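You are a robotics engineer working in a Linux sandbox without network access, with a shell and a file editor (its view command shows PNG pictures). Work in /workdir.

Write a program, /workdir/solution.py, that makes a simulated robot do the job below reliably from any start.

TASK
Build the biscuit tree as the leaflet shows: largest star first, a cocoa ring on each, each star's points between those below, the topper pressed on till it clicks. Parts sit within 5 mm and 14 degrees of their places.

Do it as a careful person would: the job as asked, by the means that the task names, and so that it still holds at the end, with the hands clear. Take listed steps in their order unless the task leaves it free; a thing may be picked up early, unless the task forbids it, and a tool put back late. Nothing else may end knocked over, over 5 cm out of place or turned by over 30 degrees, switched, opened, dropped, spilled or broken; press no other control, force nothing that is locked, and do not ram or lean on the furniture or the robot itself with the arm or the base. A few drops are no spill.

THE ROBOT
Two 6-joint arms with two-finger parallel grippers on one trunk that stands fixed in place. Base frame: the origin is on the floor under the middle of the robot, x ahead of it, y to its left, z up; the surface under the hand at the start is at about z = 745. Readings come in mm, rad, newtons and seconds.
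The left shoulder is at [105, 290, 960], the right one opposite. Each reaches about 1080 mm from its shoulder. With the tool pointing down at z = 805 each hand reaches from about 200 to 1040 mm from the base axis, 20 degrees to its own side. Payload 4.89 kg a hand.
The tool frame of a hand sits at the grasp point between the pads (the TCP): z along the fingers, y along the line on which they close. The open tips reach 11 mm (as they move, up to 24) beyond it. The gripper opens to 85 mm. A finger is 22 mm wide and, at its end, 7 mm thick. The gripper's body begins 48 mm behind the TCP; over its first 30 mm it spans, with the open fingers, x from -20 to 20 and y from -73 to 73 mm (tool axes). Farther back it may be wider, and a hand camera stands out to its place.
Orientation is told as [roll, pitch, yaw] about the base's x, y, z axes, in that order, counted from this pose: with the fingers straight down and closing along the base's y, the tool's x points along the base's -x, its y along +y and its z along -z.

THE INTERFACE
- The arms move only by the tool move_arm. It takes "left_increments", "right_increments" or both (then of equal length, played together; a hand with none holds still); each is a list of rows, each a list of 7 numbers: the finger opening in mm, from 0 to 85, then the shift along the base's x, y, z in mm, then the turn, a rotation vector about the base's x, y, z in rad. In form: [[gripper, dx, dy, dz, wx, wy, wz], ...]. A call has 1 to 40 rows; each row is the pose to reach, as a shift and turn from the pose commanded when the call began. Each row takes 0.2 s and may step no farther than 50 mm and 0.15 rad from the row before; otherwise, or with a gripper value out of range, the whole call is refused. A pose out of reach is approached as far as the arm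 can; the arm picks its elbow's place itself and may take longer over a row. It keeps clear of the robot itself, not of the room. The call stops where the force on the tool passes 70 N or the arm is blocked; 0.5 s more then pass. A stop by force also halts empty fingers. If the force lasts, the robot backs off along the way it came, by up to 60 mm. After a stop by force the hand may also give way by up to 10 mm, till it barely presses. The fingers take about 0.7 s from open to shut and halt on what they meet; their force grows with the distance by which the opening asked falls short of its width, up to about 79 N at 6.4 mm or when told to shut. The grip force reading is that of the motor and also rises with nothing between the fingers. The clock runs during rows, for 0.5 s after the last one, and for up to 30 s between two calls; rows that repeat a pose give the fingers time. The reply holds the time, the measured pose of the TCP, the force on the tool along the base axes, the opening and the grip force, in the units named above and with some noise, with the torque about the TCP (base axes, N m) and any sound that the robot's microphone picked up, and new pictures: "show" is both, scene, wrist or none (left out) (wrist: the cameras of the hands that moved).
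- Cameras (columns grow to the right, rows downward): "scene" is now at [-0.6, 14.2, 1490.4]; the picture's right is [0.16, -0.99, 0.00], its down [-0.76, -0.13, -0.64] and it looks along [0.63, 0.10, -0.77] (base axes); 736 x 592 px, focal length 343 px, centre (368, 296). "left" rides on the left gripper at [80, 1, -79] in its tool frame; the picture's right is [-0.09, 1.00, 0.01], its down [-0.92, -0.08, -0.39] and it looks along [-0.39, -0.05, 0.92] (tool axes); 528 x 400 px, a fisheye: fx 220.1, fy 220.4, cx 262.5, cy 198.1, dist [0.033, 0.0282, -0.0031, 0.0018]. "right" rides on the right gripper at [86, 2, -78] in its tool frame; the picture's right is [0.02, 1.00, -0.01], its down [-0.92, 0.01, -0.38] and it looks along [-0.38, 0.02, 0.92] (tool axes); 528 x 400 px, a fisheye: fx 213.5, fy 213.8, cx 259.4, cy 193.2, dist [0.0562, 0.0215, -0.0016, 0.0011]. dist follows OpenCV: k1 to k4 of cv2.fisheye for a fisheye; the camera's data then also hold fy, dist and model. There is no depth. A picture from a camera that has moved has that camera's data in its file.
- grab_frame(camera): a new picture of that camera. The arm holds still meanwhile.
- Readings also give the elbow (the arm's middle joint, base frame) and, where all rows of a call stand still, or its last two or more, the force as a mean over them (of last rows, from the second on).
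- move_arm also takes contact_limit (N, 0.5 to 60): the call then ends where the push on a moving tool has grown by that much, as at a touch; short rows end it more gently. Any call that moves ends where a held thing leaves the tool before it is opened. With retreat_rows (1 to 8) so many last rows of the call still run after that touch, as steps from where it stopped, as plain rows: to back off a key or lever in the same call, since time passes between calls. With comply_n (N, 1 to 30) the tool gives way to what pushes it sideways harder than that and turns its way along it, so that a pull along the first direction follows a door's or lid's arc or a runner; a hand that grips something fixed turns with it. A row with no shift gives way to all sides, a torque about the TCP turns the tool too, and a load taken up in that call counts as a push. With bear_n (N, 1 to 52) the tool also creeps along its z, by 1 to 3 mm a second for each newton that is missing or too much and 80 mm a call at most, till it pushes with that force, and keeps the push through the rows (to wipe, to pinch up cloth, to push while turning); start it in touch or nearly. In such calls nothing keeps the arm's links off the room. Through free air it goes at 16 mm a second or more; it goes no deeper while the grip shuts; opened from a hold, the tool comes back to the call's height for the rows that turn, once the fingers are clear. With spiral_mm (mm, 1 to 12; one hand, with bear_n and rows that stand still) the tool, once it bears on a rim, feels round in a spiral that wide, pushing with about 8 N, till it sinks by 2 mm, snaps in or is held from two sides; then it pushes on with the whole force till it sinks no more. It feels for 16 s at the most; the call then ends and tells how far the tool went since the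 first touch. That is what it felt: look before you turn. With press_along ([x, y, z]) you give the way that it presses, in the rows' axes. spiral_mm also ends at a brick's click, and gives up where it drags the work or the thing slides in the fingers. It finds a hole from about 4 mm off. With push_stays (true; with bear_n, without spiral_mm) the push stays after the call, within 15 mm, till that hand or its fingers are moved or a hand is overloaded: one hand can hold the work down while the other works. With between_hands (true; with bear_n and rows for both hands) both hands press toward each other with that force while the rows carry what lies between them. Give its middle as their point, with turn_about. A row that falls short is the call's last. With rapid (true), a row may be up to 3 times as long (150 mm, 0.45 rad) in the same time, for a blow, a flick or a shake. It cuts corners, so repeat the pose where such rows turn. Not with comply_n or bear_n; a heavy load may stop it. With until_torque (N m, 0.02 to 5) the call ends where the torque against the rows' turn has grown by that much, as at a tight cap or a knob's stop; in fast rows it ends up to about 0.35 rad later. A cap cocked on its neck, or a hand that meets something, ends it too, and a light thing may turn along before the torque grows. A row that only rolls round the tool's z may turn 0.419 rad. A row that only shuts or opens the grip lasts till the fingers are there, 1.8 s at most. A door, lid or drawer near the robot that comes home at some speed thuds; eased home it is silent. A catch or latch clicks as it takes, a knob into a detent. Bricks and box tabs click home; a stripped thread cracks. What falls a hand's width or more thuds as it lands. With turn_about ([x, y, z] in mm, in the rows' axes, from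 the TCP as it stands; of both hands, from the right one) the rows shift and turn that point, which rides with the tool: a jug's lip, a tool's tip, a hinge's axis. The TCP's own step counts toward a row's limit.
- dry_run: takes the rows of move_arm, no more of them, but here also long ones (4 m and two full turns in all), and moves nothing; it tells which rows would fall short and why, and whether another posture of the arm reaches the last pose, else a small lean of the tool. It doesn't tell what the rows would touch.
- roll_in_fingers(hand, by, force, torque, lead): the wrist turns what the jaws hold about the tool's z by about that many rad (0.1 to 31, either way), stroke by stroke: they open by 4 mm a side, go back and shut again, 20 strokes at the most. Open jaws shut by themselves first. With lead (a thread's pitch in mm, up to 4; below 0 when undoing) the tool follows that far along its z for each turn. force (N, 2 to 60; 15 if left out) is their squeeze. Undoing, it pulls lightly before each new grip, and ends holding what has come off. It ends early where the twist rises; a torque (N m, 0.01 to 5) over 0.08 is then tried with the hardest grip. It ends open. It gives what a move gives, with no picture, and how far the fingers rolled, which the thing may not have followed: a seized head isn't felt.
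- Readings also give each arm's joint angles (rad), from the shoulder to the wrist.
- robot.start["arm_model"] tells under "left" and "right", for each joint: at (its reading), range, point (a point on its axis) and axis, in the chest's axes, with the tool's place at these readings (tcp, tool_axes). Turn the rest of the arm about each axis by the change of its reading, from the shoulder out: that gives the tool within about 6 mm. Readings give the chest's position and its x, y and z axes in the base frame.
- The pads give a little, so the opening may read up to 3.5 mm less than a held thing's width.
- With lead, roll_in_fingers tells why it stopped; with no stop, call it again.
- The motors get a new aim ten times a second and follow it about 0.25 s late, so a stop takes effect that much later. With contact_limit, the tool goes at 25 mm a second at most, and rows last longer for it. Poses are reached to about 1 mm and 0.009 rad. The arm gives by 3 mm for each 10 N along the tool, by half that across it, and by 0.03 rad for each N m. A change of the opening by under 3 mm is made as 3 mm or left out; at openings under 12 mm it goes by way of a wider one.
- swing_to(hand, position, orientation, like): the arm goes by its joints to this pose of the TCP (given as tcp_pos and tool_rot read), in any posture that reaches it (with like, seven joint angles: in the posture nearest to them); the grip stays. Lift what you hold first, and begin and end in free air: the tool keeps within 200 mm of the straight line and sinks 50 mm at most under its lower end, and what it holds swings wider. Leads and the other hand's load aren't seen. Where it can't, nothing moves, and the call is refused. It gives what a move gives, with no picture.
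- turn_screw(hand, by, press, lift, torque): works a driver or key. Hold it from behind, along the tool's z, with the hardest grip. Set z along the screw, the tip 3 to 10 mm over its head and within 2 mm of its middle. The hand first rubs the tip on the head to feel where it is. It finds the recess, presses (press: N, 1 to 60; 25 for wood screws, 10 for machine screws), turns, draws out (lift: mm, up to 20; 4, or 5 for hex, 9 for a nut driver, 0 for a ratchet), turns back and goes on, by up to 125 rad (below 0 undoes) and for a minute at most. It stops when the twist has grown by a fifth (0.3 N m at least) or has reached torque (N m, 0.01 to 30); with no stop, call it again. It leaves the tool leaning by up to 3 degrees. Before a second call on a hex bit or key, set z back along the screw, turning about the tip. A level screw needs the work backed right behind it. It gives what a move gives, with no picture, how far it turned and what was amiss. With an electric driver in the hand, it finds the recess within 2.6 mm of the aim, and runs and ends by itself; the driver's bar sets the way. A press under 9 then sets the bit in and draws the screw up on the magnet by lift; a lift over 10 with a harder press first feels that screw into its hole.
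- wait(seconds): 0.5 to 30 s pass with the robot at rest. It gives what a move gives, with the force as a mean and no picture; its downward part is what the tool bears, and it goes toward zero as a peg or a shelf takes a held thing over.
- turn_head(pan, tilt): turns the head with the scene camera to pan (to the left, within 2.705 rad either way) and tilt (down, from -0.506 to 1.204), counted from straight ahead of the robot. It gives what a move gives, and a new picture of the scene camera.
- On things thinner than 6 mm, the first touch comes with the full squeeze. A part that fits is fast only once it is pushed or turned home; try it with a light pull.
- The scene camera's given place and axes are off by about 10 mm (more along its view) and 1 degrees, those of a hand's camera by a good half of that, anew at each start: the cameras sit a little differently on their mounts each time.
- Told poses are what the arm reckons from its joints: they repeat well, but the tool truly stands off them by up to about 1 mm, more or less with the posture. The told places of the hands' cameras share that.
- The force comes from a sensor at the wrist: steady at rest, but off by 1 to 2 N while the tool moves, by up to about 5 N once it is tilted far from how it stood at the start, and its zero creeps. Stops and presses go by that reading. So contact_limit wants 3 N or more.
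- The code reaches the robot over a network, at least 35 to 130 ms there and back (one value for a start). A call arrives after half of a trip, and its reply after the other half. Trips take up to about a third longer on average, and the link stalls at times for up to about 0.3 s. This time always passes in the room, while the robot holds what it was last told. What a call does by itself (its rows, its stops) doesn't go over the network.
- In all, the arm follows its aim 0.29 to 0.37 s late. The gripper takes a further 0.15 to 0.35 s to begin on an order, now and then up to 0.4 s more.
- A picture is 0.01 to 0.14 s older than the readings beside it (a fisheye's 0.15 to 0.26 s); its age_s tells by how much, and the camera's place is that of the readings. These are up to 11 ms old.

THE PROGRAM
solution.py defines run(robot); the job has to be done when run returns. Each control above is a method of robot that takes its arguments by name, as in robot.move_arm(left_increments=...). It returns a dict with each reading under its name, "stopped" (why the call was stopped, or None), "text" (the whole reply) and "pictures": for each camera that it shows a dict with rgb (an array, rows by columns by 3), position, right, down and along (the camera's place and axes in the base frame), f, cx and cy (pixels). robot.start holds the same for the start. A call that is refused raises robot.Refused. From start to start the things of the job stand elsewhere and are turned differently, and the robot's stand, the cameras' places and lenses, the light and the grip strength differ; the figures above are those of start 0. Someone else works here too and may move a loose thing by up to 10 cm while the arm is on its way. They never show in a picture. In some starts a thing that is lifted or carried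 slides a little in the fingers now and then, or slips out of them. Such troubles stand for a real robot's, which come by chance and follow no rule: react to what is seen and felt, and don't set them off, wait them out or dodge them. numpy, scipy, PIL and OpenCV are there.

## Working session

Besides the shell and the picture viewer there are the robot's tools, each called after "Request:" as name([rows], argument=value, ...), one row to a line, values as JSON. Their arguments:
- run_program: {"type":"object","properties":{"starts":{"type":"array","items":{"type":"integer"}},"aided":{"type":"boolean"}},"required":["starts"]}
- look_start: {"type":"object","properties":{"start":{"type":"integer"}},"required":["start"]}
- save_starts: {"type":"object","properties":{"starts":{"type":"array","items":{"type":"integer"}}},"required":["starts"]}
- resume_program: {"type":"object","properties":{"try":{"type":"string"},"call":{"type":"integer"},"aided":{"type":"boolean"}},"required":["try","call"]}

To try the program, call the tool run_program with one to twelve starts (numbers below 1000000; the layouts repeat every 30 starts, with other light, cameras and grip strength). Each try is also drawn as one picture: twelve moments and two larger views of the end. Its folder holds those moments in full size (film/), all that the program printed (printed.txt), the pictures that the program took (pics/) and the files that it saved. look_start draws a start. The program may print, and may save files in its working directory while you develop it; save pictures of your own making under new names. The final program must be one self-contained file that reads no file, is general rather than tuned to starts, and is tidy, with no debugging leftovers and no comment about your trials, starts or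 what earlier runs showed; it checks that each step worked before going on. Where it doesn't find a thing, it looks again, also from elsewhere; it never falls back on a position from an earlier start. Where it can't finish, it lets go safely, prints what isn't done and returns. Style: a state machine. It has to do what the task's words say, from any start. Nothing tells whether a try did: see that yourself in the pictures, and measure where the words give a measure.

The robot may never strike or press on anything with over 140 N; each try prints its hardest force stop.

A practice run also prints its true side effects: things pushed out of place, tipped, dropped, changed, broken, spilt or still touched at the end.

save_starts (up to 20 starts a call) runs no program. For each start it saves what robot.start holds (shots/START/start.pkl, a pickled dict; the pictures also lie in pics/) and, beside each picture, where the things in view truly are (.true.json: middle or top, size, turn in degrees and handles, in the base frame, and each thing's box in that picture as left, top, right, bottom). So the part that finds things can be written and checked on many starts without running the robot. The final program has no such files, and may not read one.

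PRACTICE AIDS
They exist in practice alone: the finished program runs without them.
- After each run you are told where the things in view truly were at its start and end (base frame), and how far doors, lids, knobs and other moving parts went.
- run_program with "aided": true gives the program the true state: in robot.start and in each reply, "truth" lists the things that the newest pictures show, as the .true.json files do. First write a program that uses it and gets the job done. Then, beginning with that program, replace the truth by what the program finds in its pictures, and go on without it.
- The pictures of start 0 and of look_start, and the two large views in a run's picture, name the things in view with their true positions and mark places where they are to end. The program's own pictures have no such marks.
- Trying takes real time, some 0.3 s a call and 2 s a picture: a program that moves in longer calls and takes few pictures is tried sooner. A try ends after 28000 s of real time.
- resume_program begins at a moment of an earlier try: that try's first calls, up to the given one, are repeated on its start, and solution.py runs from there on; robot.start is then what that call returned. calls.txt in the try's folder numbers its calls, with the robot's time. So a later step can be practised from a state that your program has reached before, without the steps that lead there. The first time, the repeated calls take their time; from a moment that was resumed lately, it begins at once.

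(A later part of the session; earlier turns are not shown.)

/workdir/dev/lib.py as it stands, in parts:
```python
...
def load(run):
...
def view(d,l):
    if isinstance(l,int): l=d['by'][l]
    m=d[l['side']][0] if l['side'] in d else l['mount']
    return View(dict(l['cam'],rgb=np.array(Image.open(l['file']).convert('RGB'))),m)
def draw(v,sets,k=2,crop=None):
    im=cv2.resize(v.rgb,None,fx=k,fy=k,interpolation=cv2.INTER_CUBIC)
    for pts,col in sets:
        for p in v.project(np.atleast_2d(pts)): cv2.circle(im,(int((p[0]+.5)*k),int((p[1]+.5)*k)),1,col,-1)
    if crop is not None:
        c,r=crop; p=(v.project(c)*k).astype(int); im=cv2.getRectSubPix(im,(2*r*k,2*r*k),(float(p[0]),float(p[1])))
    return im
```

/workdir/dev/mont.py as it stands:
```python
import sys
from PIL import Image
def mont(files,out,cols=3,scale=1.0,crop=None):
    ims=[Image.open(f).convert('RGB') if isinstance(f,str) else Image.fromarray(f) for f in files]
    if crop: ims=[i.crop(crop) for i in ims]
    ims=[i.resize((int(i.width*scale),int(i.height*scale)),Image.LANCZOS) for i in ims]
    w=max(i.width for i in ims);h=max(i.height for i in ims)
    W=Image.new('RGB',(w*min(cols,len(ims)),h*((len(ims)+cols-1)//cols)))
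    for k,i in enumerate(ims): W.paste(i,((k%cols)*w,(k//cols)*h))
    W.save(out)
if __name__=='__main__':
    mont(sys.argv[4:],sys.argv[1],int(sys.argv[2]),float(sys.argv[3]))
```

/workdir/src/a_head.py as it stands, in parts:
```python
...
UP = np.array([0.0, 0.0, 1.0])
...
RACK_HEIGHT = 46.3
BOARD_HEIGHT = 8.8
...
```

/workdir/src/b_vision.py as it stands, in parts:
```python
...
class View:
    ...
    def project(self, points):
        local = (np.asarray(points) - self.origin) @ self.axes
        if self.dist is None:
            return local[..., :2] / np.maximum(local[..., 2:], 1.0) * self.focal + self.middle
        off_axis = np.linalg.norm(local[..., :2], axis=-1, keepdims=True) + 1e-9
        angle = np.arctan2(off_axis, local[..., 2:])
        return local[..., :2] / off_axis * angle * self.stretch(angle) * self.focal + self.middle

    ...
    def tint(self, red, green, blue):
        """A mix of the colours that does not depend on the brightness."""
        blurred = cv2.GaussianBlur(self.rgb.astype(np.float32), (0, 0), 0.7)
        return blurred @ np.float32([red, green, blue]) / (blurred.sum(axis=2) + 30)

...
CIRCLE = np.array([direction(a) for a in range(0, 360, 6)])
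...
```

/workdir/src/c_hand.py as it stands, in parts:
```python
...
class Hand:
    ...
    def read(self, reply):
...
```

Request:
run_program(starts=[0,2,8], aided=true)

```text
start 0: the program ran to its end; ended at 332 s after 190 calls; force stops 0; side effects: tree ring is still touched; picture: runs/012_start0/film.png
truly, at the start (base frame, mm): iced star biscuit middle [623.0, 549.0, 787.0], turned -12.0 degrees; cocoa ring biscuit middle [398.0, 566.0, 787.0], turned -83.0 degrees; iced star biscuit middle [513.0, 402.0, 787.0], turned 41.0 degrees; cocoa ring biscuit middle [405.0, 505.0, 787.0], turned -83.0 degrees; iced star biscuit middle [673.0, -102.0, 787.0], turned 55.0 degrees; cocoa ring biscuit middle [412.0, 443.0, 787.0], turned -83.0 degrees; iced star biscuit middle [644.0, 408.0, 787.0], turned -22.0 degrees; cocoa ring biscuit middle [424.0, 339.0, 787.0], turned -83.0 degrees; iced star biscuit middle [494.0, 548.0, 787.0], turned -111.0 degrees; cocoa ring biscuit middle [456.0, -111.0, 787.0], turned -78.0 degrees; iced star biscuit middle [576.0, -209.0, 787.0], turned -179.0 degrees; cocoa ring biscuit middle [468.0, -168.0, 787.0], turned -78.0 degrees; iced star biscuit middle [552.0, -108.0, 787.0], turned -165.0 degrees; cocoa ring biscuit middle [479.0, -224.0, 787.0], turned -78.0 degrees; iced star biscuit middle [699.0, -209.0, 787.0], turned 83.0 degrees; cocoa ring biscuit middle [491.0, -281.0, 787.0], turned -78.0 degrees
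truly, at the end (base frame, mm): iced star biscuit middle [565.0, 148.0, 768.0], turned -21.0 degrees; cocoa ring biscuit middle [398.0, 566.0, 787.0], turned -83.0 degrees; iced star biscuit middle [566.0, 149.0, 785.0], turned 69.0 degrees; cocoa ring biscuit middle [405.0, 505.0, 787.0], turned -83.0 degrees; iced star biscuit middle [673.0, -102.0, 787.0], turned 55.0 degrees; cocoa ring biscuit middle [412.0, 443.0, 787.0], turned -83.0 degrees; iced star biscuit middle [644.0, 408.0, 787.0], turned -22.0 degrees; iced star biscuit middle [494.0, 548.0, 787.0], turned -111.0 degrees; cocoa ring biscuit middle [566.0, 150.0, 796.0], turned -64.0 degrees; iced star biscuit middle [576.0, -209.0, 787.0], turned -179.0 degrees; cocoa ring biscuit middle [468.0, -168.0, 787.0], turned -78.0 degrees; iced star biscuit middle [552.0, -108.0, 787.0], turned -165.0 degrees; cocoa ring biscuit middle [479.0, -224.0, 787.0], turned -78.0 degrees; iced star biscuit middle [699.0, -209.0, 787.0], turned 83.0 degrees; cocoa ring biscuit middle [491.0, -281.0, 787.0], turned -78.0 degrees; iced star biscuit middle [711.0, -289.0, 787.0], turned -92.0 degrees
~~~~~~~~~~~~^^^^^^^^^^^^^
  File "solution.py", line 804, in g
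    r=f(self,*a,**k); after(self,r,a,pre); return r
  File "solution.py", line 610, in see_held
    raise Trouble("the biscuit is not in the fingers as it should be")
<run_path>.Trouble: the biscuit is not in the fingers as it should be

start 2: the program ran to its end; ended at 134 s after 76 calls; force stops 0; side effects: none; picture: runs/012_start2/film.png
truly, at the start (base frame, mm): iced star biscuit middle [538.0, 336.0, 798.0], turned -29.0 degrees; cocoa ring biscuit middle [413.0, 503.0, 798.0], turned 155.0 degrees; iced star biscuit middle [745.0, -144.0, 798.0], turned 154.0 degrees; cocoa ring biscuit middle [423.0, 439.0, 798.0], turned -82.0 degrees; iced star biscuit middle [648.0, 493.0, 798.0], turned -35.0 degrees; cocoa ring biscuit middle [432.0, 376.0, 798.0], turned -82.0 degrees; iced star biscuit middle [674.0, 347.0, 798.0], turned -49.0 degrees; cocoa ring biscuit middle [448.0, 268.0, 798.0], turned -82.0 degrees; iced star biscuit middle [655.0, -264.0, 798.0], turned 5.0 degrees; cocoa ring biscuit middle [522.0, -173.0, 798.0], turned -73.0 degrees; iced star biscuit middle [513.0, 488.0, 798.0], turned -11.0 degrees; cocoa ring biscuit middle [539.0, -231.0, 798.0], turned -73.0 degrees; iced star biscuit middle [621.0, -161.0, 798.0], turned -7.0 degrees; cocoa ring biscuit middle [556.0, -289.0, 798.0], turned -4.0 degrees; iced star biscuit middle [783.0, -252.0, 798.0], turned -21.0 degrees; cocoa ring biscuit middle [574.0, -346.0, 798.0], turned -73.0 degrees
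truly, at the end (base frame, mm): iced star biscuit middle [627.0, 76.0, 932.0], turned -18.0 degrees; cocoa ring biscuit middle [413.0, 504.0, 798.0], turned 155.0 degrees; iced star biscuit middle [745.0, -144.0, 798.0], turned 154.0 degrees; cocoa ring biscuit middle [423.0, 440.0, 798.0], turned -82.0 degrees; iced star biscuit middle [648.0, 494.0, 798.0], turned -35.0 degrees; cocoa ring biscuit middle [432.0, 377.0, 798.0], turned -82.0 degrees; iced star biscuit middle [674.0, 348.0, 798.0], turned -49.0 degrees; cocoa ring biscuit middle [448.0, 269.0, 798.0], turned -82.0 degrees; iced star biscuit middle [655.0, -264.0, 798.0], turned 5.0 degrees; cocoa ring biscuit middle [522.0, -173.0, 798.0], turned -73.0 degrees; iced star biscuit middle [514.0, 489.0, 798.0], turned -11.0 degrees; cocoa ring biscuit middle [539.0, -231.0, 798.0], turned -73.0 degrees; iced star biscuit middle [621.0, -161.0, 798.0], turned -7.0 degrees; cocoa ring biscuit middle [556.0, -289.0, 798.0], turned -4.0 degrees; iced star biscuit middle [783.0, -252.0, 798.0], turned -21.0 degrees; cocoa ring biscuit middle [574.0, -346.0, 798.0], turned -73.0 degrees
ce=25)
    ~~~~~~~^^^^^^^^^^^^^^^^^^^^^^^^^^^^
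  File "solution.py", line 785, in go
    r=_go(self,place,heading,lean,**kw)
  File "solution.py", line 409, in go
    raise Trouble(f"the {self.side} hand did not get where it was sent")
<run_path>.Trouble: the left hand did not get where it was sent

start 8: the program ran to its end; ended at 131 s after 74 calls; force stops 0; side effects: tree star is still touched; picture: runs/012_start8/film.png
truly, at the start (base frame, mm): iced star biscuit middle [416.0, 381.0, 781.0], turned 9.0 degrees; cocoa ring biscuit middle [318.0, 558.0, 781.0], turned -89.0 degrees; iced star biscuit middle [543.0, 517.0, 781.0], turned -105.0 degrees; cocoa ring biscuit middle [318.0, 495.0, 781.0], turned -89.0 degrees; iced star biscuit middle [600.0, -47.0, 781.0], turned -58.0 degrees; cocoa ring biscuit middle [319.0, 433.0, 781.0], turned -89.0 degrees; iced star biscuit middle [549.0, 373.0, 781.0], turned -128.0 degrees; cocoa ring biscuit middle [320.0, 327.0, 781.0], turned -89.0 degrees; iced star biscuit middle [412.0, 530.0, 781.0], turned -52.0 degrees; cocoa ring biscuit middle [380.0, -48.0, 781.0], turned -80.0 degrees; iced star biscuit middle [499.0, -152.0, 781.0], turned -31.0 degrees; cocoa ring biscuit middle [390.0, -106.0, 781.0], turned -80.0 degrees; iced star biscuit middle [478.0, -48.0, 781.0], turned -10.0 degrees; cocoa ring biscuit middle [400.0, -164.0, 781.0], turned -80.0 degrees; iced star biscuit middle [623.0, -155.0, 781.0], turned -3.0 degrees; cocoa ring biscuit middle [410.0, -222.0, 781.0], turned -80.0 degrees
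truly, at the end (base frame, mm): iced star biscuit middle [364.0, 194.0, 925.0], turned 23.0 degrees; cocoa ring biscuit middle [318.0, 559.0, 781.0], turned -89.0 degrees; iced star biscuit middle [543.0, 518.0, 781.0], turned -105.0 degrees; cocoa ring biscuit middle [319.0, 497.0, 781.0], turned -89.0 degrees; iced star biscuit middle [600.0, -47.0, 781.0], turned -58.0 degrees; cocoa ring biscuit middle [320.0, 434.0, 781.0], turned -89.0 degrees; iced star biscuit middle [549.0, 374.0, 781.0], turned -128.0 degrees; cocoa ring biscuit middle [321.0, 328.0, 781.0], turned -89.0 degrees; iced star biscuit middle [413.0, 531.0, 781.0], turned -53.0 degrees; cocoa ring biscuit middle [380.0, -48.0, 781.0], turned -80.0 degrees; iced star biscuit middle [499.0, -152.0, 781.0], turned -31.0 degrees; cocoa ring biscuit middle [390.0, -106.0, 781.0], turned -80.0 degrees; iced star biscuit middle [478.0, -48.0, 781.0], turned -10.0 degrees; cocoa ring biscuit middle [400.0, -164.0, 781.0], turned -80.0 degrees; iced star biscuit middle [623.0, -155.0, 781.0], turned -3.0 degrees; cocoa ring biscuit middle [410.0, -222.0, 781.0], turned -80.0 degrees
art = self.see_held(view)
  File "solution.py", line 804, in g
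    r=f(self,*a,**k); after(self,r,a,pre); return r
  File "solution.py", line 610, in see_held
    raise Trouble("the biscuit is not in the fingers as it should be")
<run_path>.Trouble: the biscuit is not in the fingers as it should be
```

```bash
cd /workdir && for s in 0 2 8; do echo == $s; grep -E '^ *[0-9.]+ #' runs/012_start$s/out.txt | cut -c1-230; done
```

```text
== 0
  46.0 #25 survey scale 0.994 rack 790.88 yaw 9.15 disc [562.23 163.63 763.54] [31.91 30.01 27.9  25.74 23.92 21.62 19.92 17.57 16.16] [array([ -3.08,  -0.44, -10.12]), array([ -1.71,   5.87, -13.88])]
  46.0 #26 yellow [(384.73718901444227, array([ 577.71, -299.86,  765.88]))]
  82.1 #42 CHOOSE 0 Star [622.1 548.8 791. ] yaw 18.5 sl [0. 0.] tw 30 lean 38 w 54.6
  86.4 #45   follow Star [622.5 549.5 792.7] yaw 18.4 sl [0.2 0. ] [0.4 0.7 1.7] TRUE d=[ 0.5 -0.5 -1.4] dyaw=-0 tilt=0
 114.2 #63   pinch left h 288 w 54.6 +3.00:0.0 +2.55:0.0 +2.10:0.1 +1.65:0.0 +1.20:0.0 +0.75:0.1 +0.30:0.0 -0.15:4.0 gap-w 0.5 True
 116.4 #65   held d [ 0.4 -0.3  0.6] dyaw -0.13 sl [0.3 0.2] gf 3.9 TRUE d=[ 0.2 -0.4 -1.5] dyaw=-0 tilt=0
 122.6 #68   held d [-0.2  0.2 -2.4] dyaw -0.07 sl [4.4 1. ] gf 4.1 TRUE d=[ 0.7 -0.5 -3.1] dyaw=-0 tilt=5
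 125.5 #70   held d [ 0.  -0.2 -0.8] dyaw 0.08 sl [4.8 0.9] gf 4.3 TRUE d=[ 0.5 -0.8 -2.3] dyaw=-0 tilt=5
 125.5 #70   aim left h 279.28 disc [564.87 148.84 763.54]
 135.1 #72   held d [0.1 0.2 2.1] dyaw 0.21 sl [1.2 0.3] gf 3.7 TRUE d=[ 0.8 -0.6 -1.4] dyaw=-0 tilt=1
 140.4 #76   follow Star [565.3 148.7 772.6] yaw 9.5 sl [ 0.3 -0.2] [ 0.5 -0.1  0.5] TRUE d=[-0.3 -0.7 -0.3] dyaw=-1 tilt=0
 140.4 #76 CHOOSE 1 Ring [424.1 339.9 791. ] yaw 6.5 sl [0. 0.] tw 22 lean 54 w 25.6
 146.8 #80   follow Ring [424.1 339.5 791. ] yaw 6.5 sl [0. 0.] [-0.  -0.4  0. ] TRUE d=[-0.1 -0.5  0.3] dyaw=0 tilt=0
 180.4 #102   pinch left h 254 w 25.6 +3.00:0.1 +2.55:0.1 +2.10:0.0 +1.65:0.0 +1.20:0.0 +0.75:0.0 +0.30:0.0 -0.15:0.0 -0.60:0.1 -1.05:4.1 gap-w -0.9 True
 182.6 #104   held d [ 0.5 -0.2  0. ] dyaw 0.0 sl [0. 0.] gf 3.7 TRUE d=[-0.3 -0.3  0.3] dyaw=0 tilt=0
 187.1 #107   held d [0.1 0.  0. ] dyaw 0.0 sl [-0.1 -0.1] gf 4.6 TRUE d=[-0.3 -0.4  0.6] dyaw=0 tilt=0
 189.3 #109   held d [-0.1  0.2  0. ] dyaw 0.0 sl [-0.1 -0.1] gf 3.6 TRUE d=[ 0.5 -0.1  0.4] dyaw=0 tilt=0
 189.3 #109   aim left h 284.15 disc [565.63 149.09 763.54]
 198.8 #111   held d [-0.1 -0.2  0. ] dyaw 0.0 sl [-0.1 -0.1] gf 4.1 TRUE d=[-0.1  0.2 -0. ] dyaw=0 tilt=0
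 203.9 #115   follow Ring [565.1 148.9 780.6] yaw 36.7 sl [0. 0.] [-0.5 -0.2  0. ] TRUE d=[-0.1  0.1 -0.3] dyaw=0 tilt=0
 203.9 #115 CHOOSE 2 Star [512.3 402.7 791. ] yaw 10.6 sl [0. 0.] tw 30 lean 38 w 51.1
 210.8 #119   follow Star [512.1 402.7 792.4] yaw 10.6 sl [ 0. -0.] [-0.1  0.   1.4] TRUE d=[ 0.9 -0.7 -1.1] dyaw=0 tilt=0
 242.1 #139   pinch left h 281 w 51.1 +3.00:0.1 +2.55:0.0 +2.10:0.1 +1.65:0.0 +1.20:0.0 +0.75:0.0 +0.30:0.5 -0.15:0.3 -0.60:4.4 gap-w 0.2 True
 244.3 #141   held d [-0.  -0.1  0.3] dyaw -0.17 sl [ 0.2 -0. ] gf 4.0 TRUE d=[ 0.7 -0.5 -1.4] dyaw=-0 tilt=0
 249.7 #144   held d [0.2 0.2 0.1] dyaw -0.18 sl [-0.1  0.6] gf 4.4 TRUE d=[-0.1 -0.3 -2.1] dyaw=0 tilt=0
 252.5 #146   held d [-0.   0.2 -0.1] dyaw 0.02 sl [-0.4 -0. ] gf 4.4 TRUE d=[ 0.4 -1.  -1.8] dyaw=0 tilt=0
 252.5 #146   aim left h 309.32 disc [565.87 148.54 763.54]
 261.8 #148   held d [ 0.1 -0.2 -0.5] dyaw 0.04 sl [ 0.1 -0. ] gf 4.2 TRUE d=[ 0.  -1.2 -1. ] dyaw=-0 tilt=0
 267.3 #152   follow Star [566.2 149.1 788.8] yaw 39.0 sl [0.1 0.2] [ 0.3  0.6 -0.4] TRUE d=[-0.2 -1.1  0.5] dyaw=0 tilt=0
 267.3 #152 CHOOSE 3 Ring [ 456.1 -111.7  790.9] yaw 11.8 sl [0. 0.] tw 22 lean 54 w 25.6
 277.0 #157   follow Ring [ 456.  -111.2  790.9] yaw 11.8 sl [0. 0.] [-0.2  0.5  0. ] TRUE d=[0.  0.2 0.4] dyaw=0 tilt=0
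 313.8 #181   pinch right h 79 w 25.6 +3.00:0.1 +2.55:0.1 +2.10:0.1 +1.65:0.0 +1.20:0.1 +0.75:0.1 +0.30:0.0 -0.15:0.1 -0.60:0.1 -1.05:0.1 -1.50:5.5 gap-w -0.9 True
 316.0 #183   held d [ 0.2 -0.2  0. ] dyaw 0.0 sl [0. 0.] gf 5.8 TRUE d=[-0.2  0.2  0.1] dyaw=0 tilt=0
 320.6 #186   held d [-0.1  0.1  0. ] dyaw 0.0 sl [-0.2 -0. ] gf 5.7 TRUE d=[-0.4  0.1  0.1] dyaw=-1 tilt=0
 322.8 #188   held d [-0.1 -0.1  0. ] dyaw 0.0 sl [-0.2 -0.1] gf 5.2 TRUE d=[0.2 0.6 0.9] dyaw=-1 tilt=0
 322.8 #188   aim right h 94.15 disc [565.84 148.9  763.54]
 331.5 #190 Traceback (most recent call last):
== 2
  47.4 #26 survey scale 1.034 rack 801.51 yaw 12.79 disc [633.73  56.13 773.07] [32.84 31.4  28.88 26.35 24.61 22.75 20.71 18.95 16.91] [array([-1.59,  4.12,  1.58]), array([-0.08, -3.34, -4.94])]
  47.4 #27 yellow [(959.8385887285694, array([ 692.14, -344.28,  776.51]))]
  83.7 #43 CHOOSE 0 Star [538.  335.8 800.6] yaw 1.2 sl [0. 0.] tw 30 lean 38 w 56.1
  87.3 #46   follow Star [538.1 337.2 804.9] yaw 1.0 sl [0.1 0.6] [0.  1.4 4.3] TRUE d=[-0.1 -1.2 -2.6] dyaw=0 tilt=0
 123.6 #70   pinch left h 271 w 56.1 +3.00:0.0 +2.55:0.1 +2.10:0.0 +1.65:0.0 +1.20:0.5 +0.75:0.2 +0.30:2.2 +0.15:3.2 -0.00:2.9 -0.15:3.5 -0.30:3.3 gap-w 1.6 True
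 125.7 #72   held d [  0.    0.2 -12.1] dyaw -0.32 sl [15.5  0.3] gf 3.5 TRUE d=[ 0.1 -0.1 -2.7] dyaw=0 tilt=15
 130.9 #75   held d [ -1.6   7.4 -18.8] dyaw -0.01 sl [40.9  9. ] gf 3.9 TRUE d=[ 0.3  2.6 -1.1] dyaw=6 tilt=42
 133.6 #76    !! move_arm stopped in row 10 (left hand): the held thing left the tool; the commanded pose is now the measured one []
 133.6 #76 Traceback (most recent call last):
== 8
  46.3 #25 survey scale 1.015 rack 784.58 yaw 5.01 disc [508.68 157.46 756.68] [32.81 30.79 28.18 26.48 24.46 21.77 20.1  18.31 16.29] [array([-0.73, -2.02,  5.75]), array([ 2.39, -2.09, -8.02])]
  46.3 #26 yellow [(918.0183149422519, array([ 498.21, -255.68,  759.58]))]
  56.0 #27    go error right [0.16 0.94 1.42] [ 1.6  0.4 -1.5]
  83.1 #42 CHOOSE 0 Star [415.5 380.7 784.3] yaw 38.7 sl [0. 0.] tw 30 lean 38 w 56.1
  86.8 #45   follow Star [416.1 381.1 785.4] yaw 38.6 sl [0.  0.1] [0.6 0.4 1.2] TRUE d=[-0.1 -0.1 -0.1] dyaw=0 tilt=0
 123.9 #69   pinch left h 249 w 56.1 +3.00:0.1 +2.55:0.0 +2.10:0.0 +1.65:0.2 +1.20:0.0 +0.75:0.1 +0.30:0.0 -0.15:0.0 -0.60:1.4 -0.75:0.5 -1.20:2.9 gap-w -0.1 True
 126.0 #71   held d [ -0.1   0.1 -11.6] dyaw -0.14 sl [14.9 -6. ] gf 3.2 TRUE d=[ 0.2  1.1 -0.5] dyaw=-1 tilt=16
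 130.9 #74 Traceback (most recent call last):
```

```bash
cd /workdir && python3 - <<'E'
import re,glob
for f in sorted(glob.glob('runs/010*/out.txt')+glob.glob('runs/009*/printed.txt')+glob.glob('runs/009*/out.txt')):
    print(f)
    for l in open(f):
        l=l.strip()
        if 'shut' in l: print('  ',l[:60]); continue
        it=re.findall(r'([\d.]+):(?:\([^)]*\))?([\d.]+)/([\d.]+)',l)
        if not it: continue
        k=next((i for i,x in enumerate(it) if float(x[2])>0.45),len(it)-1)
        print('  ',' '.join(l.split()[:3]),it[k][0],'|',' '.join('%.2f:%s'%(float(it[k][0])-float(x[0]),x[2]) for x in it[k:]).replace('0.','.')[:200],'CRASH' if 'CRASH' in l else '')
E
```

```text
runs/009_start0/printed.txt
   shut 63.5
   shut 59.2
   --- 0 tips 54.8 | .00:2.5 .40:3.1 
   --- 7 ring 24.3 | .00:4.0 
   --- 9 ring 24.3 | .00:.7 .40:5.5 
   --- 11 ring 26.1 | .00:1.7 .40:.1 .80:6.2 
   --- 12 tips 32.1 | .00:1.4 .40:4.5 
   --- 2 tips 50.4 | .00:4.1 
runs/009_start2/printed.txt
   shut 27.3
   shut 27.0
   --- 0 tips 57.1 | .00:.5 .40:.3 .80:2.4 
   --- 7 ring 25.2 | .00:3.1 
   --- 9 ring 25.2 | .00:1.9 
   --- 11 ring 27.1 | .00:1.5 
   --- 12 tips 33.7 | .00:1.3 
   --- 2 tips 53.1 | .00:.8 .40:.0 .80:3.1 
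runs/009_start3/printed.txt
   shut 44.4
   shut 40.6
   --- 0 tips 53.3 | .00:1.7 .40:.9 .80:4.5 
   --- 7 ring 23.6 | .00:2.1 .40:4.3 
   --- 9 ring 24.4 | .00:1.5 .40:.2 .80:4.9 
   --- 11 ring 25.4 | .00:1.6 .40:3.1 
   --- 12 tips 31.6 | .00:1.4 .40:3.4 
   --- 2 tips 49.2 | .00:3.2 
runs/009_start4/printed.txt
   shut 73.4
   shut 73.2
   --- 0 tips 56.0 | .00:3.2 .40:2.3 .80:5.7 
   --- 7 ring 25.1 | .00:2.9 .40:.8 .80:.2 CRASH
   --- 9 ring 25.5 | .00:.6 .40:.5 .80:4.1 
   --- 11 ring 26.2 | .00:1.5 .40:5.1 
   --- 12 tips 33.5 | .00:.5 .40:.5 .80:3.1 1.20:3.0 1.60:3.8 
   --- 2 tips 52.0 | .00:.8 .40:2.6 .80:3.0 1.20:9.0 
runs/010_start3/out.txt
   shut 44.4
   shut 40.6
   --- 0 tips 52.89 | .00:3.4 .15:4.9 .30:4.9 .45:5.4 .60:5.5 .75:5.6 .90:5.2 1.05:6.9 1.20:8.6 1.35:13.1 1.50:11.5 1.65:12.9 1.80:12.7 1.95:13.3 2.10:13.0 2.25:12.9 2.40:15.8 2.55:16.0 2.70:15.9 2.85:16.4 3.00:21.5 3.15:2 CRASH
   --- 7 ring 23.96 | .00:2.4 .15:.7 .30:4.8 .45:.7 .60:4.4 .75:6.1 .90:5.1 1.05:5.8 1.20:.1 CRASH
   --- 5 ring 23.96 | .00:2.0 .15:.5 .30:4.0 .45:1.0 .60:4.4 .75:5.5 .90:5.3 1.05:5.9 1.20:.1 CRASH
   --- 3 ring 23.96 | .00:1.4 .15:.6 .30:4.4 .45:1.0 .60:4.5 .75:5.3 .90:5.6 1.05:5.2 1.20:7.3 1.35:7.0 1.50:1.9 1.65:1.7 1.80:11.7 1.95:1.9 2.10:11.0 2.25:15.3 2.40:15.9 2.55:16.4 2.70:2.0 2.85:2.0 3.00:21.4 3.15:21.3 3.3 CRASH
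   --- 9 ring 23.96 | .00:1.3 .15:.4 .30:3.8 .45:.2 .60:4.5 .75:5.2 .90:5.5 1.05:4.8 1.20:6.7 1.35:9.3 1.50:11.5 1.65:11.4 1.80:11.5 1.95:11.2 2.10:11.0 2.25:15.8 2.40:16.1 2.55:16.3 2.70:15.7 2.85:16.5 3.00:21.5 3.15:23.6 CRASH
   --- 11 ring 23.46 | .00:4.1 .15:5.0 .30:5.5 .45:6.1 .60:5.7 .75:6.6 CRASH
   --- 13 ring 23.96 | .00:1.5 .15:.5 .30:4.3 .45:.7 .60:4.5 .75:5.1 .90:5.3 1.05:5.4 1.20:6.5 1.35:11.8 1.50:12.1 1.65:11.3 1.80:1.6 1.95:1.9 2.10:1.8 2.25:15.3 2.40:15.9 2.55:16.0 2.70:16.5 2.85:21.5 3.00:21.0 3.15:21.8 3 CRASH
   --- 12 tips 31.37 | .00:1.1 .15:.2 .30:.4 .45:4.1 .60:4.9 .75:5.0 .90:5.3 1.05:5.0 1.20:5.0 1.35:7.2 1.50:7.4 1.65:11.4 1.80:11.2 1.95:14.2 2.10:1.9 2.25:11.3 2.40:1.9 2.55:15.5 2.70:16.0 2.85:16.2 3.00:19.7 3.15:19.3 3. CRASH
   --- 14 tips 27.90 | .00:1.7 .15:.4 .30:4.2 .45:1.6 .60:4.2 .75:5.2 .90:5.7 1.05:5.6 1.20:7.2 CRASH
runs/010_start4/out.txt
   shut 73.4
   shut 73.2
   --- 0 tips 56.40 | .00:.5 .15:.1 .30:.3 .45:.1 .60:4.6 .75:2.4 .90:6.2 1.05:2.5 1.20:7.1 1.35:7.7 1.50:8.1 1.65:8.8 1.80:9.0 1.95:9.1 2.10:9.3 2.25:.0 CRASH
   --- 7 ring 26.14 | .00:.5 .15:.0 .30:.1 .45:.0 .60:.0 .75:.4 .90:3.6 1.05:1.0 1.20:.3 1.35:6.7 1.50:1.4 1.65:7.1 1.80:9.0 1.95:9.6 2.10:9.2 2.25:9.2 2.40:9.3 2.55:.2 CRASH
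   --- 5 ring 25.14 | .00:1.1 .15:1.3 .30:.3 .45:7.4 .60:8.7 .75:8.4 .90:9.0 1.05:9.0 1.20:8.7 1.35:8.6 1.50:.3 CRASH
   --- 3 ring 25.14 | .00:2.0 .15:.2 .30:6.9 .45:7.9 .60:2.6 .75:7.2 .90:8.7 1.05:9.3 1.20:9.5 1.35:9.8 1.50:11.6 CRASH
   --- 9 ring 25.14 | .00:3.9 .15:.3 .30:6.4 .45:2.2 .60:6.6 .75:9.1 .90:9.3 1.05:8.4 1.20:9.0 1.35:9.0 1.50:11.7 CRASH
   --- 11 ring 25.14 | .00:2.6 .15:1.0 .30:6.7 .45:1.5 .60:6.9 .75:8.8 .90:9.3 1.05:8.9 1.20:8.9 1.35:8.8 1.50:11.5 CRASH
   --- 13 ring 25.14 | .00:3.3 .15:.8 .30:7.1 .45:1.9 .60:6.6 .75:7.9 .90:9.1 1.05:9.0 1.20:9.6 1.35:9.7 1.50:11.1 CRASH
   --- 12 tips 33.52 | .00:.7 .15:.1 .30:.2 .45:.7 .60:.0 .75:.1 .90:5.3 1.05:2.5 1.20:5.9 1.35:7.7 1.50:9.2 1.65:9.3 1.80:9.1 1.95:8.8 2.10:8.9 2.25:9.3 2.40:11.8 CRASH
   --- 14 tips 29.56 | .00:.5 .15:.0 .30:.0 .45:.4 .60:5.5 .75:1.0 .90:6.9 1.05:9.4 1.20:8.1 1.35:8.8 1.50:9.2 1.65:8.7 1.80:9.4 1.95:11.9 CRASH
```

```bash
cd /workdir && cat > dev/t3.py <<'E'
exec(open('/workdir/dev/lib.py').read())
ims=[]
d=load('012_start0')
for n in (104,107,109,111,115,183,190):
    l=d['by'][n]; v=view(d,l); ims.append(draw(v,[],3,(l['part'][1]['top'],40)))
for s,m in [(0,[577.7,-299.9,775]),(2,[692,-344,772]),(8,[498,-255.7,755])]:
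    d=load(f'012_start{s}')
    for l in [l for l in d['log'] if l['tag']=='topper_views'][1:]:
        ims.append(draw(view(d,l),[],3,(np.array(m),40)))
mont(ims,'v/m2.png',7,1.0)
E
python3 dev/t3.py
```

```text
(no output)
```

View /workdir/v/m2.png

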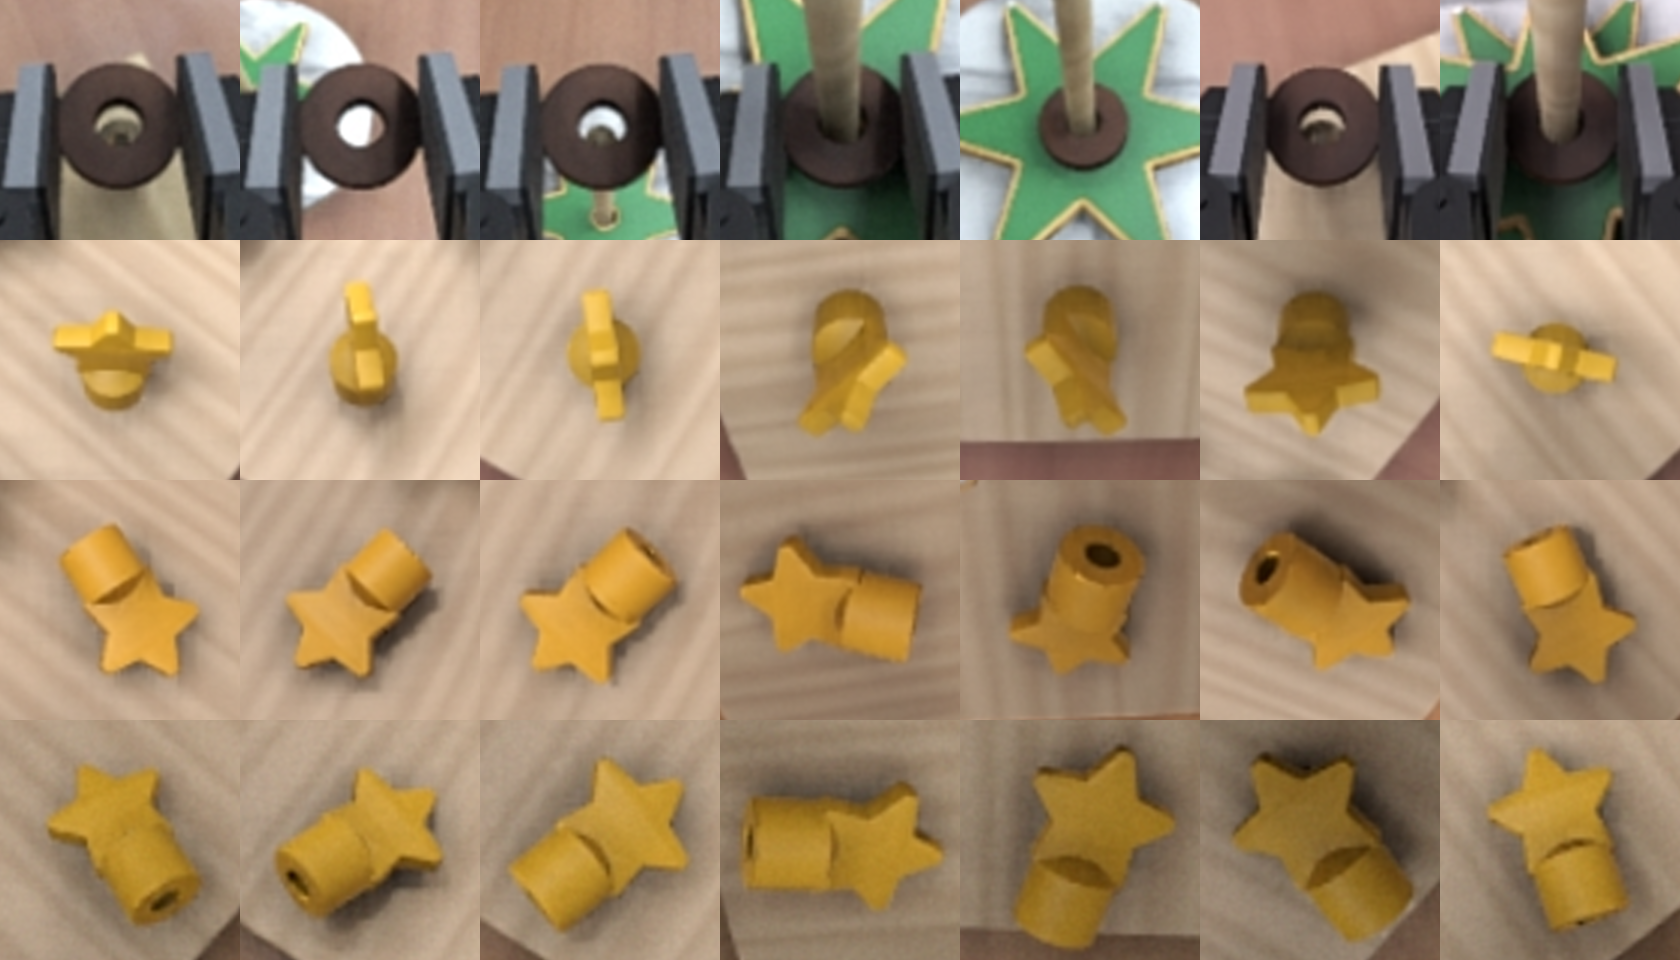

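```bash
cd /workdir && cat > dev/t4.py <<'E'
exec(open('/workdir/dev/lib.py').read())
def pieces(rs,hs,hc,ro,ri,t,bl):
    P=[np.concatenate([rs*CIRCLE[::2],rs*CIRCLE[::2]+hs*UP])]
    for k in range(5):
        a=np.radians(72*k+np.array([-36,-bl,bl,36,180])); r=np.array([ri,ro,ro,ri,1])
        q=np.column_stack([r*np.sin(a),0*a,hc+r*np.cos(a)]); P.append(np.concatenate([q+[0,t/2,0],q-[0,t/2,0]]))
    return P
def render(v,corner,P,foot,R):
    m=np.zeros((400,400),np.uint8)
    for p in P:
        px=((v.project(foot+p@R.T)-corner+0.5)*4-0.5)*16
        cv2.fillConvexPoly(m,cv2.convexHull(np.round(px).astype(np.int32)),255,cv2.LINE_8,4)
    return cv2.GaussianBlur(cv2.resize(m.astype(np.float32)/255,(100,100),interpolation=cv2.INTER_AREA),(0,0),1.0)
ims=[]
for s,m in [(0,[577.7,-299.9,775]),(2,[692,-344,772]),(8,[498,-255.7,755])]:
    d=load(f'012_start{s}'); sc=d['scale']; m=np.array(m); board=d['rack']-(RACK_HEIGHT-BOARD_HEIGHT)*sc
    obs=[]
    for l in [l for l in d['log'] if l['tag']=='topper_views'][1:]:
        v=view(d,l); c=np.round(v.project(m))-50; y=cv2.getRectSubPix(v.tint(0.6,0.4,-1),(100,100),tuple(c+49.5))
        bg=np.median(y); hi=np.percentile(y,97); fg=np.median(y[y>(bg+hi)/2]); obs.append((v,c,np.clip((y-bg)/(fg-bg)*1.6-0.3,0,1)))
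    print(bg,fg)
    sh=np.array([9.5,16,28,17,9,7,4.])
    def res(x,R0,shape=None):
        P=[p*sc for p in pieces(*(x[6:] if shape is None else shape))]; R=(Rotation.from_rotvec(x[3:6]*3,degrees=True)*R0).as_matrix()
        return np.concatenate([(render(v,c,P,x[:3],R)-o).ravel() for v,c,o in obs])
    H=[]
    for a in range(0,360,20):
        R0=Rotation.from_euler('xz',[0 if s==0 else 90,a],degrees=True); x=np.r_[m-R0.apply([0,0,21]),0,0,0]
        H.append((np.sum(res(x,R0,sh)**2),x,R0))
    _,x,R0=min(H,key=lambda h:h[0]); x=np.r_[x,sh]
    for it in range(25):
        n=6 if it<8 else 13
        r=res(x,R0); J=np.column_stack([(res(x+0.3*e,R0)-res(x-0.3*e,R0))/0.6 for e in np.eye(13)[:n]])
        x[:n]-=np.linalg.solve(J.T@J+np.eye(n),J.T@r)
    R=(Rotation.from_rotvec(x[3:6]*3,degrees=True)*R0).as_matrix()
    print(s,'foot',x[:3]-[0,0,board],'axis',R[:,2],'width',R[:,0],'shape',x[6:],np.sum(r**2))
    ims+=[np.uint8(np.clip(128+127*q.reshape(100,100),0,255)) for q in r.reshape(7,-1)]
mont(ims,'v/m2.png',7,1.5)
E
python3 dev/t4.py
```

```text
0.06919941 0.2596173
0 foot [ 576.57 -297.85    1.85] axis [-0.  0.  1.] width [-0.74  0.67 -0.  ] shape [10.56 17.34 29.56 17.86  9.59  6.93  3.96] 101.71498
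0.08012298 0.28233165
2 foot [ 693.72 -323.93   15.74] axis [-0.05 -0.97 -0.22] width [ 1.   -0.05 -0.  ] shape [10.92 17.23 29.97 18.02 11.47  5.18  4.95] 264.56647
0.080638446 0.283918
8 foot [ 495.25 -277.31   14.95] axis [ 0.17  0.96 -0.22] width [-0.99  0.17 -0.01] shape [10.72 16.85 29.57 17.86 11.12  4.93  4.77] 91.209366
```

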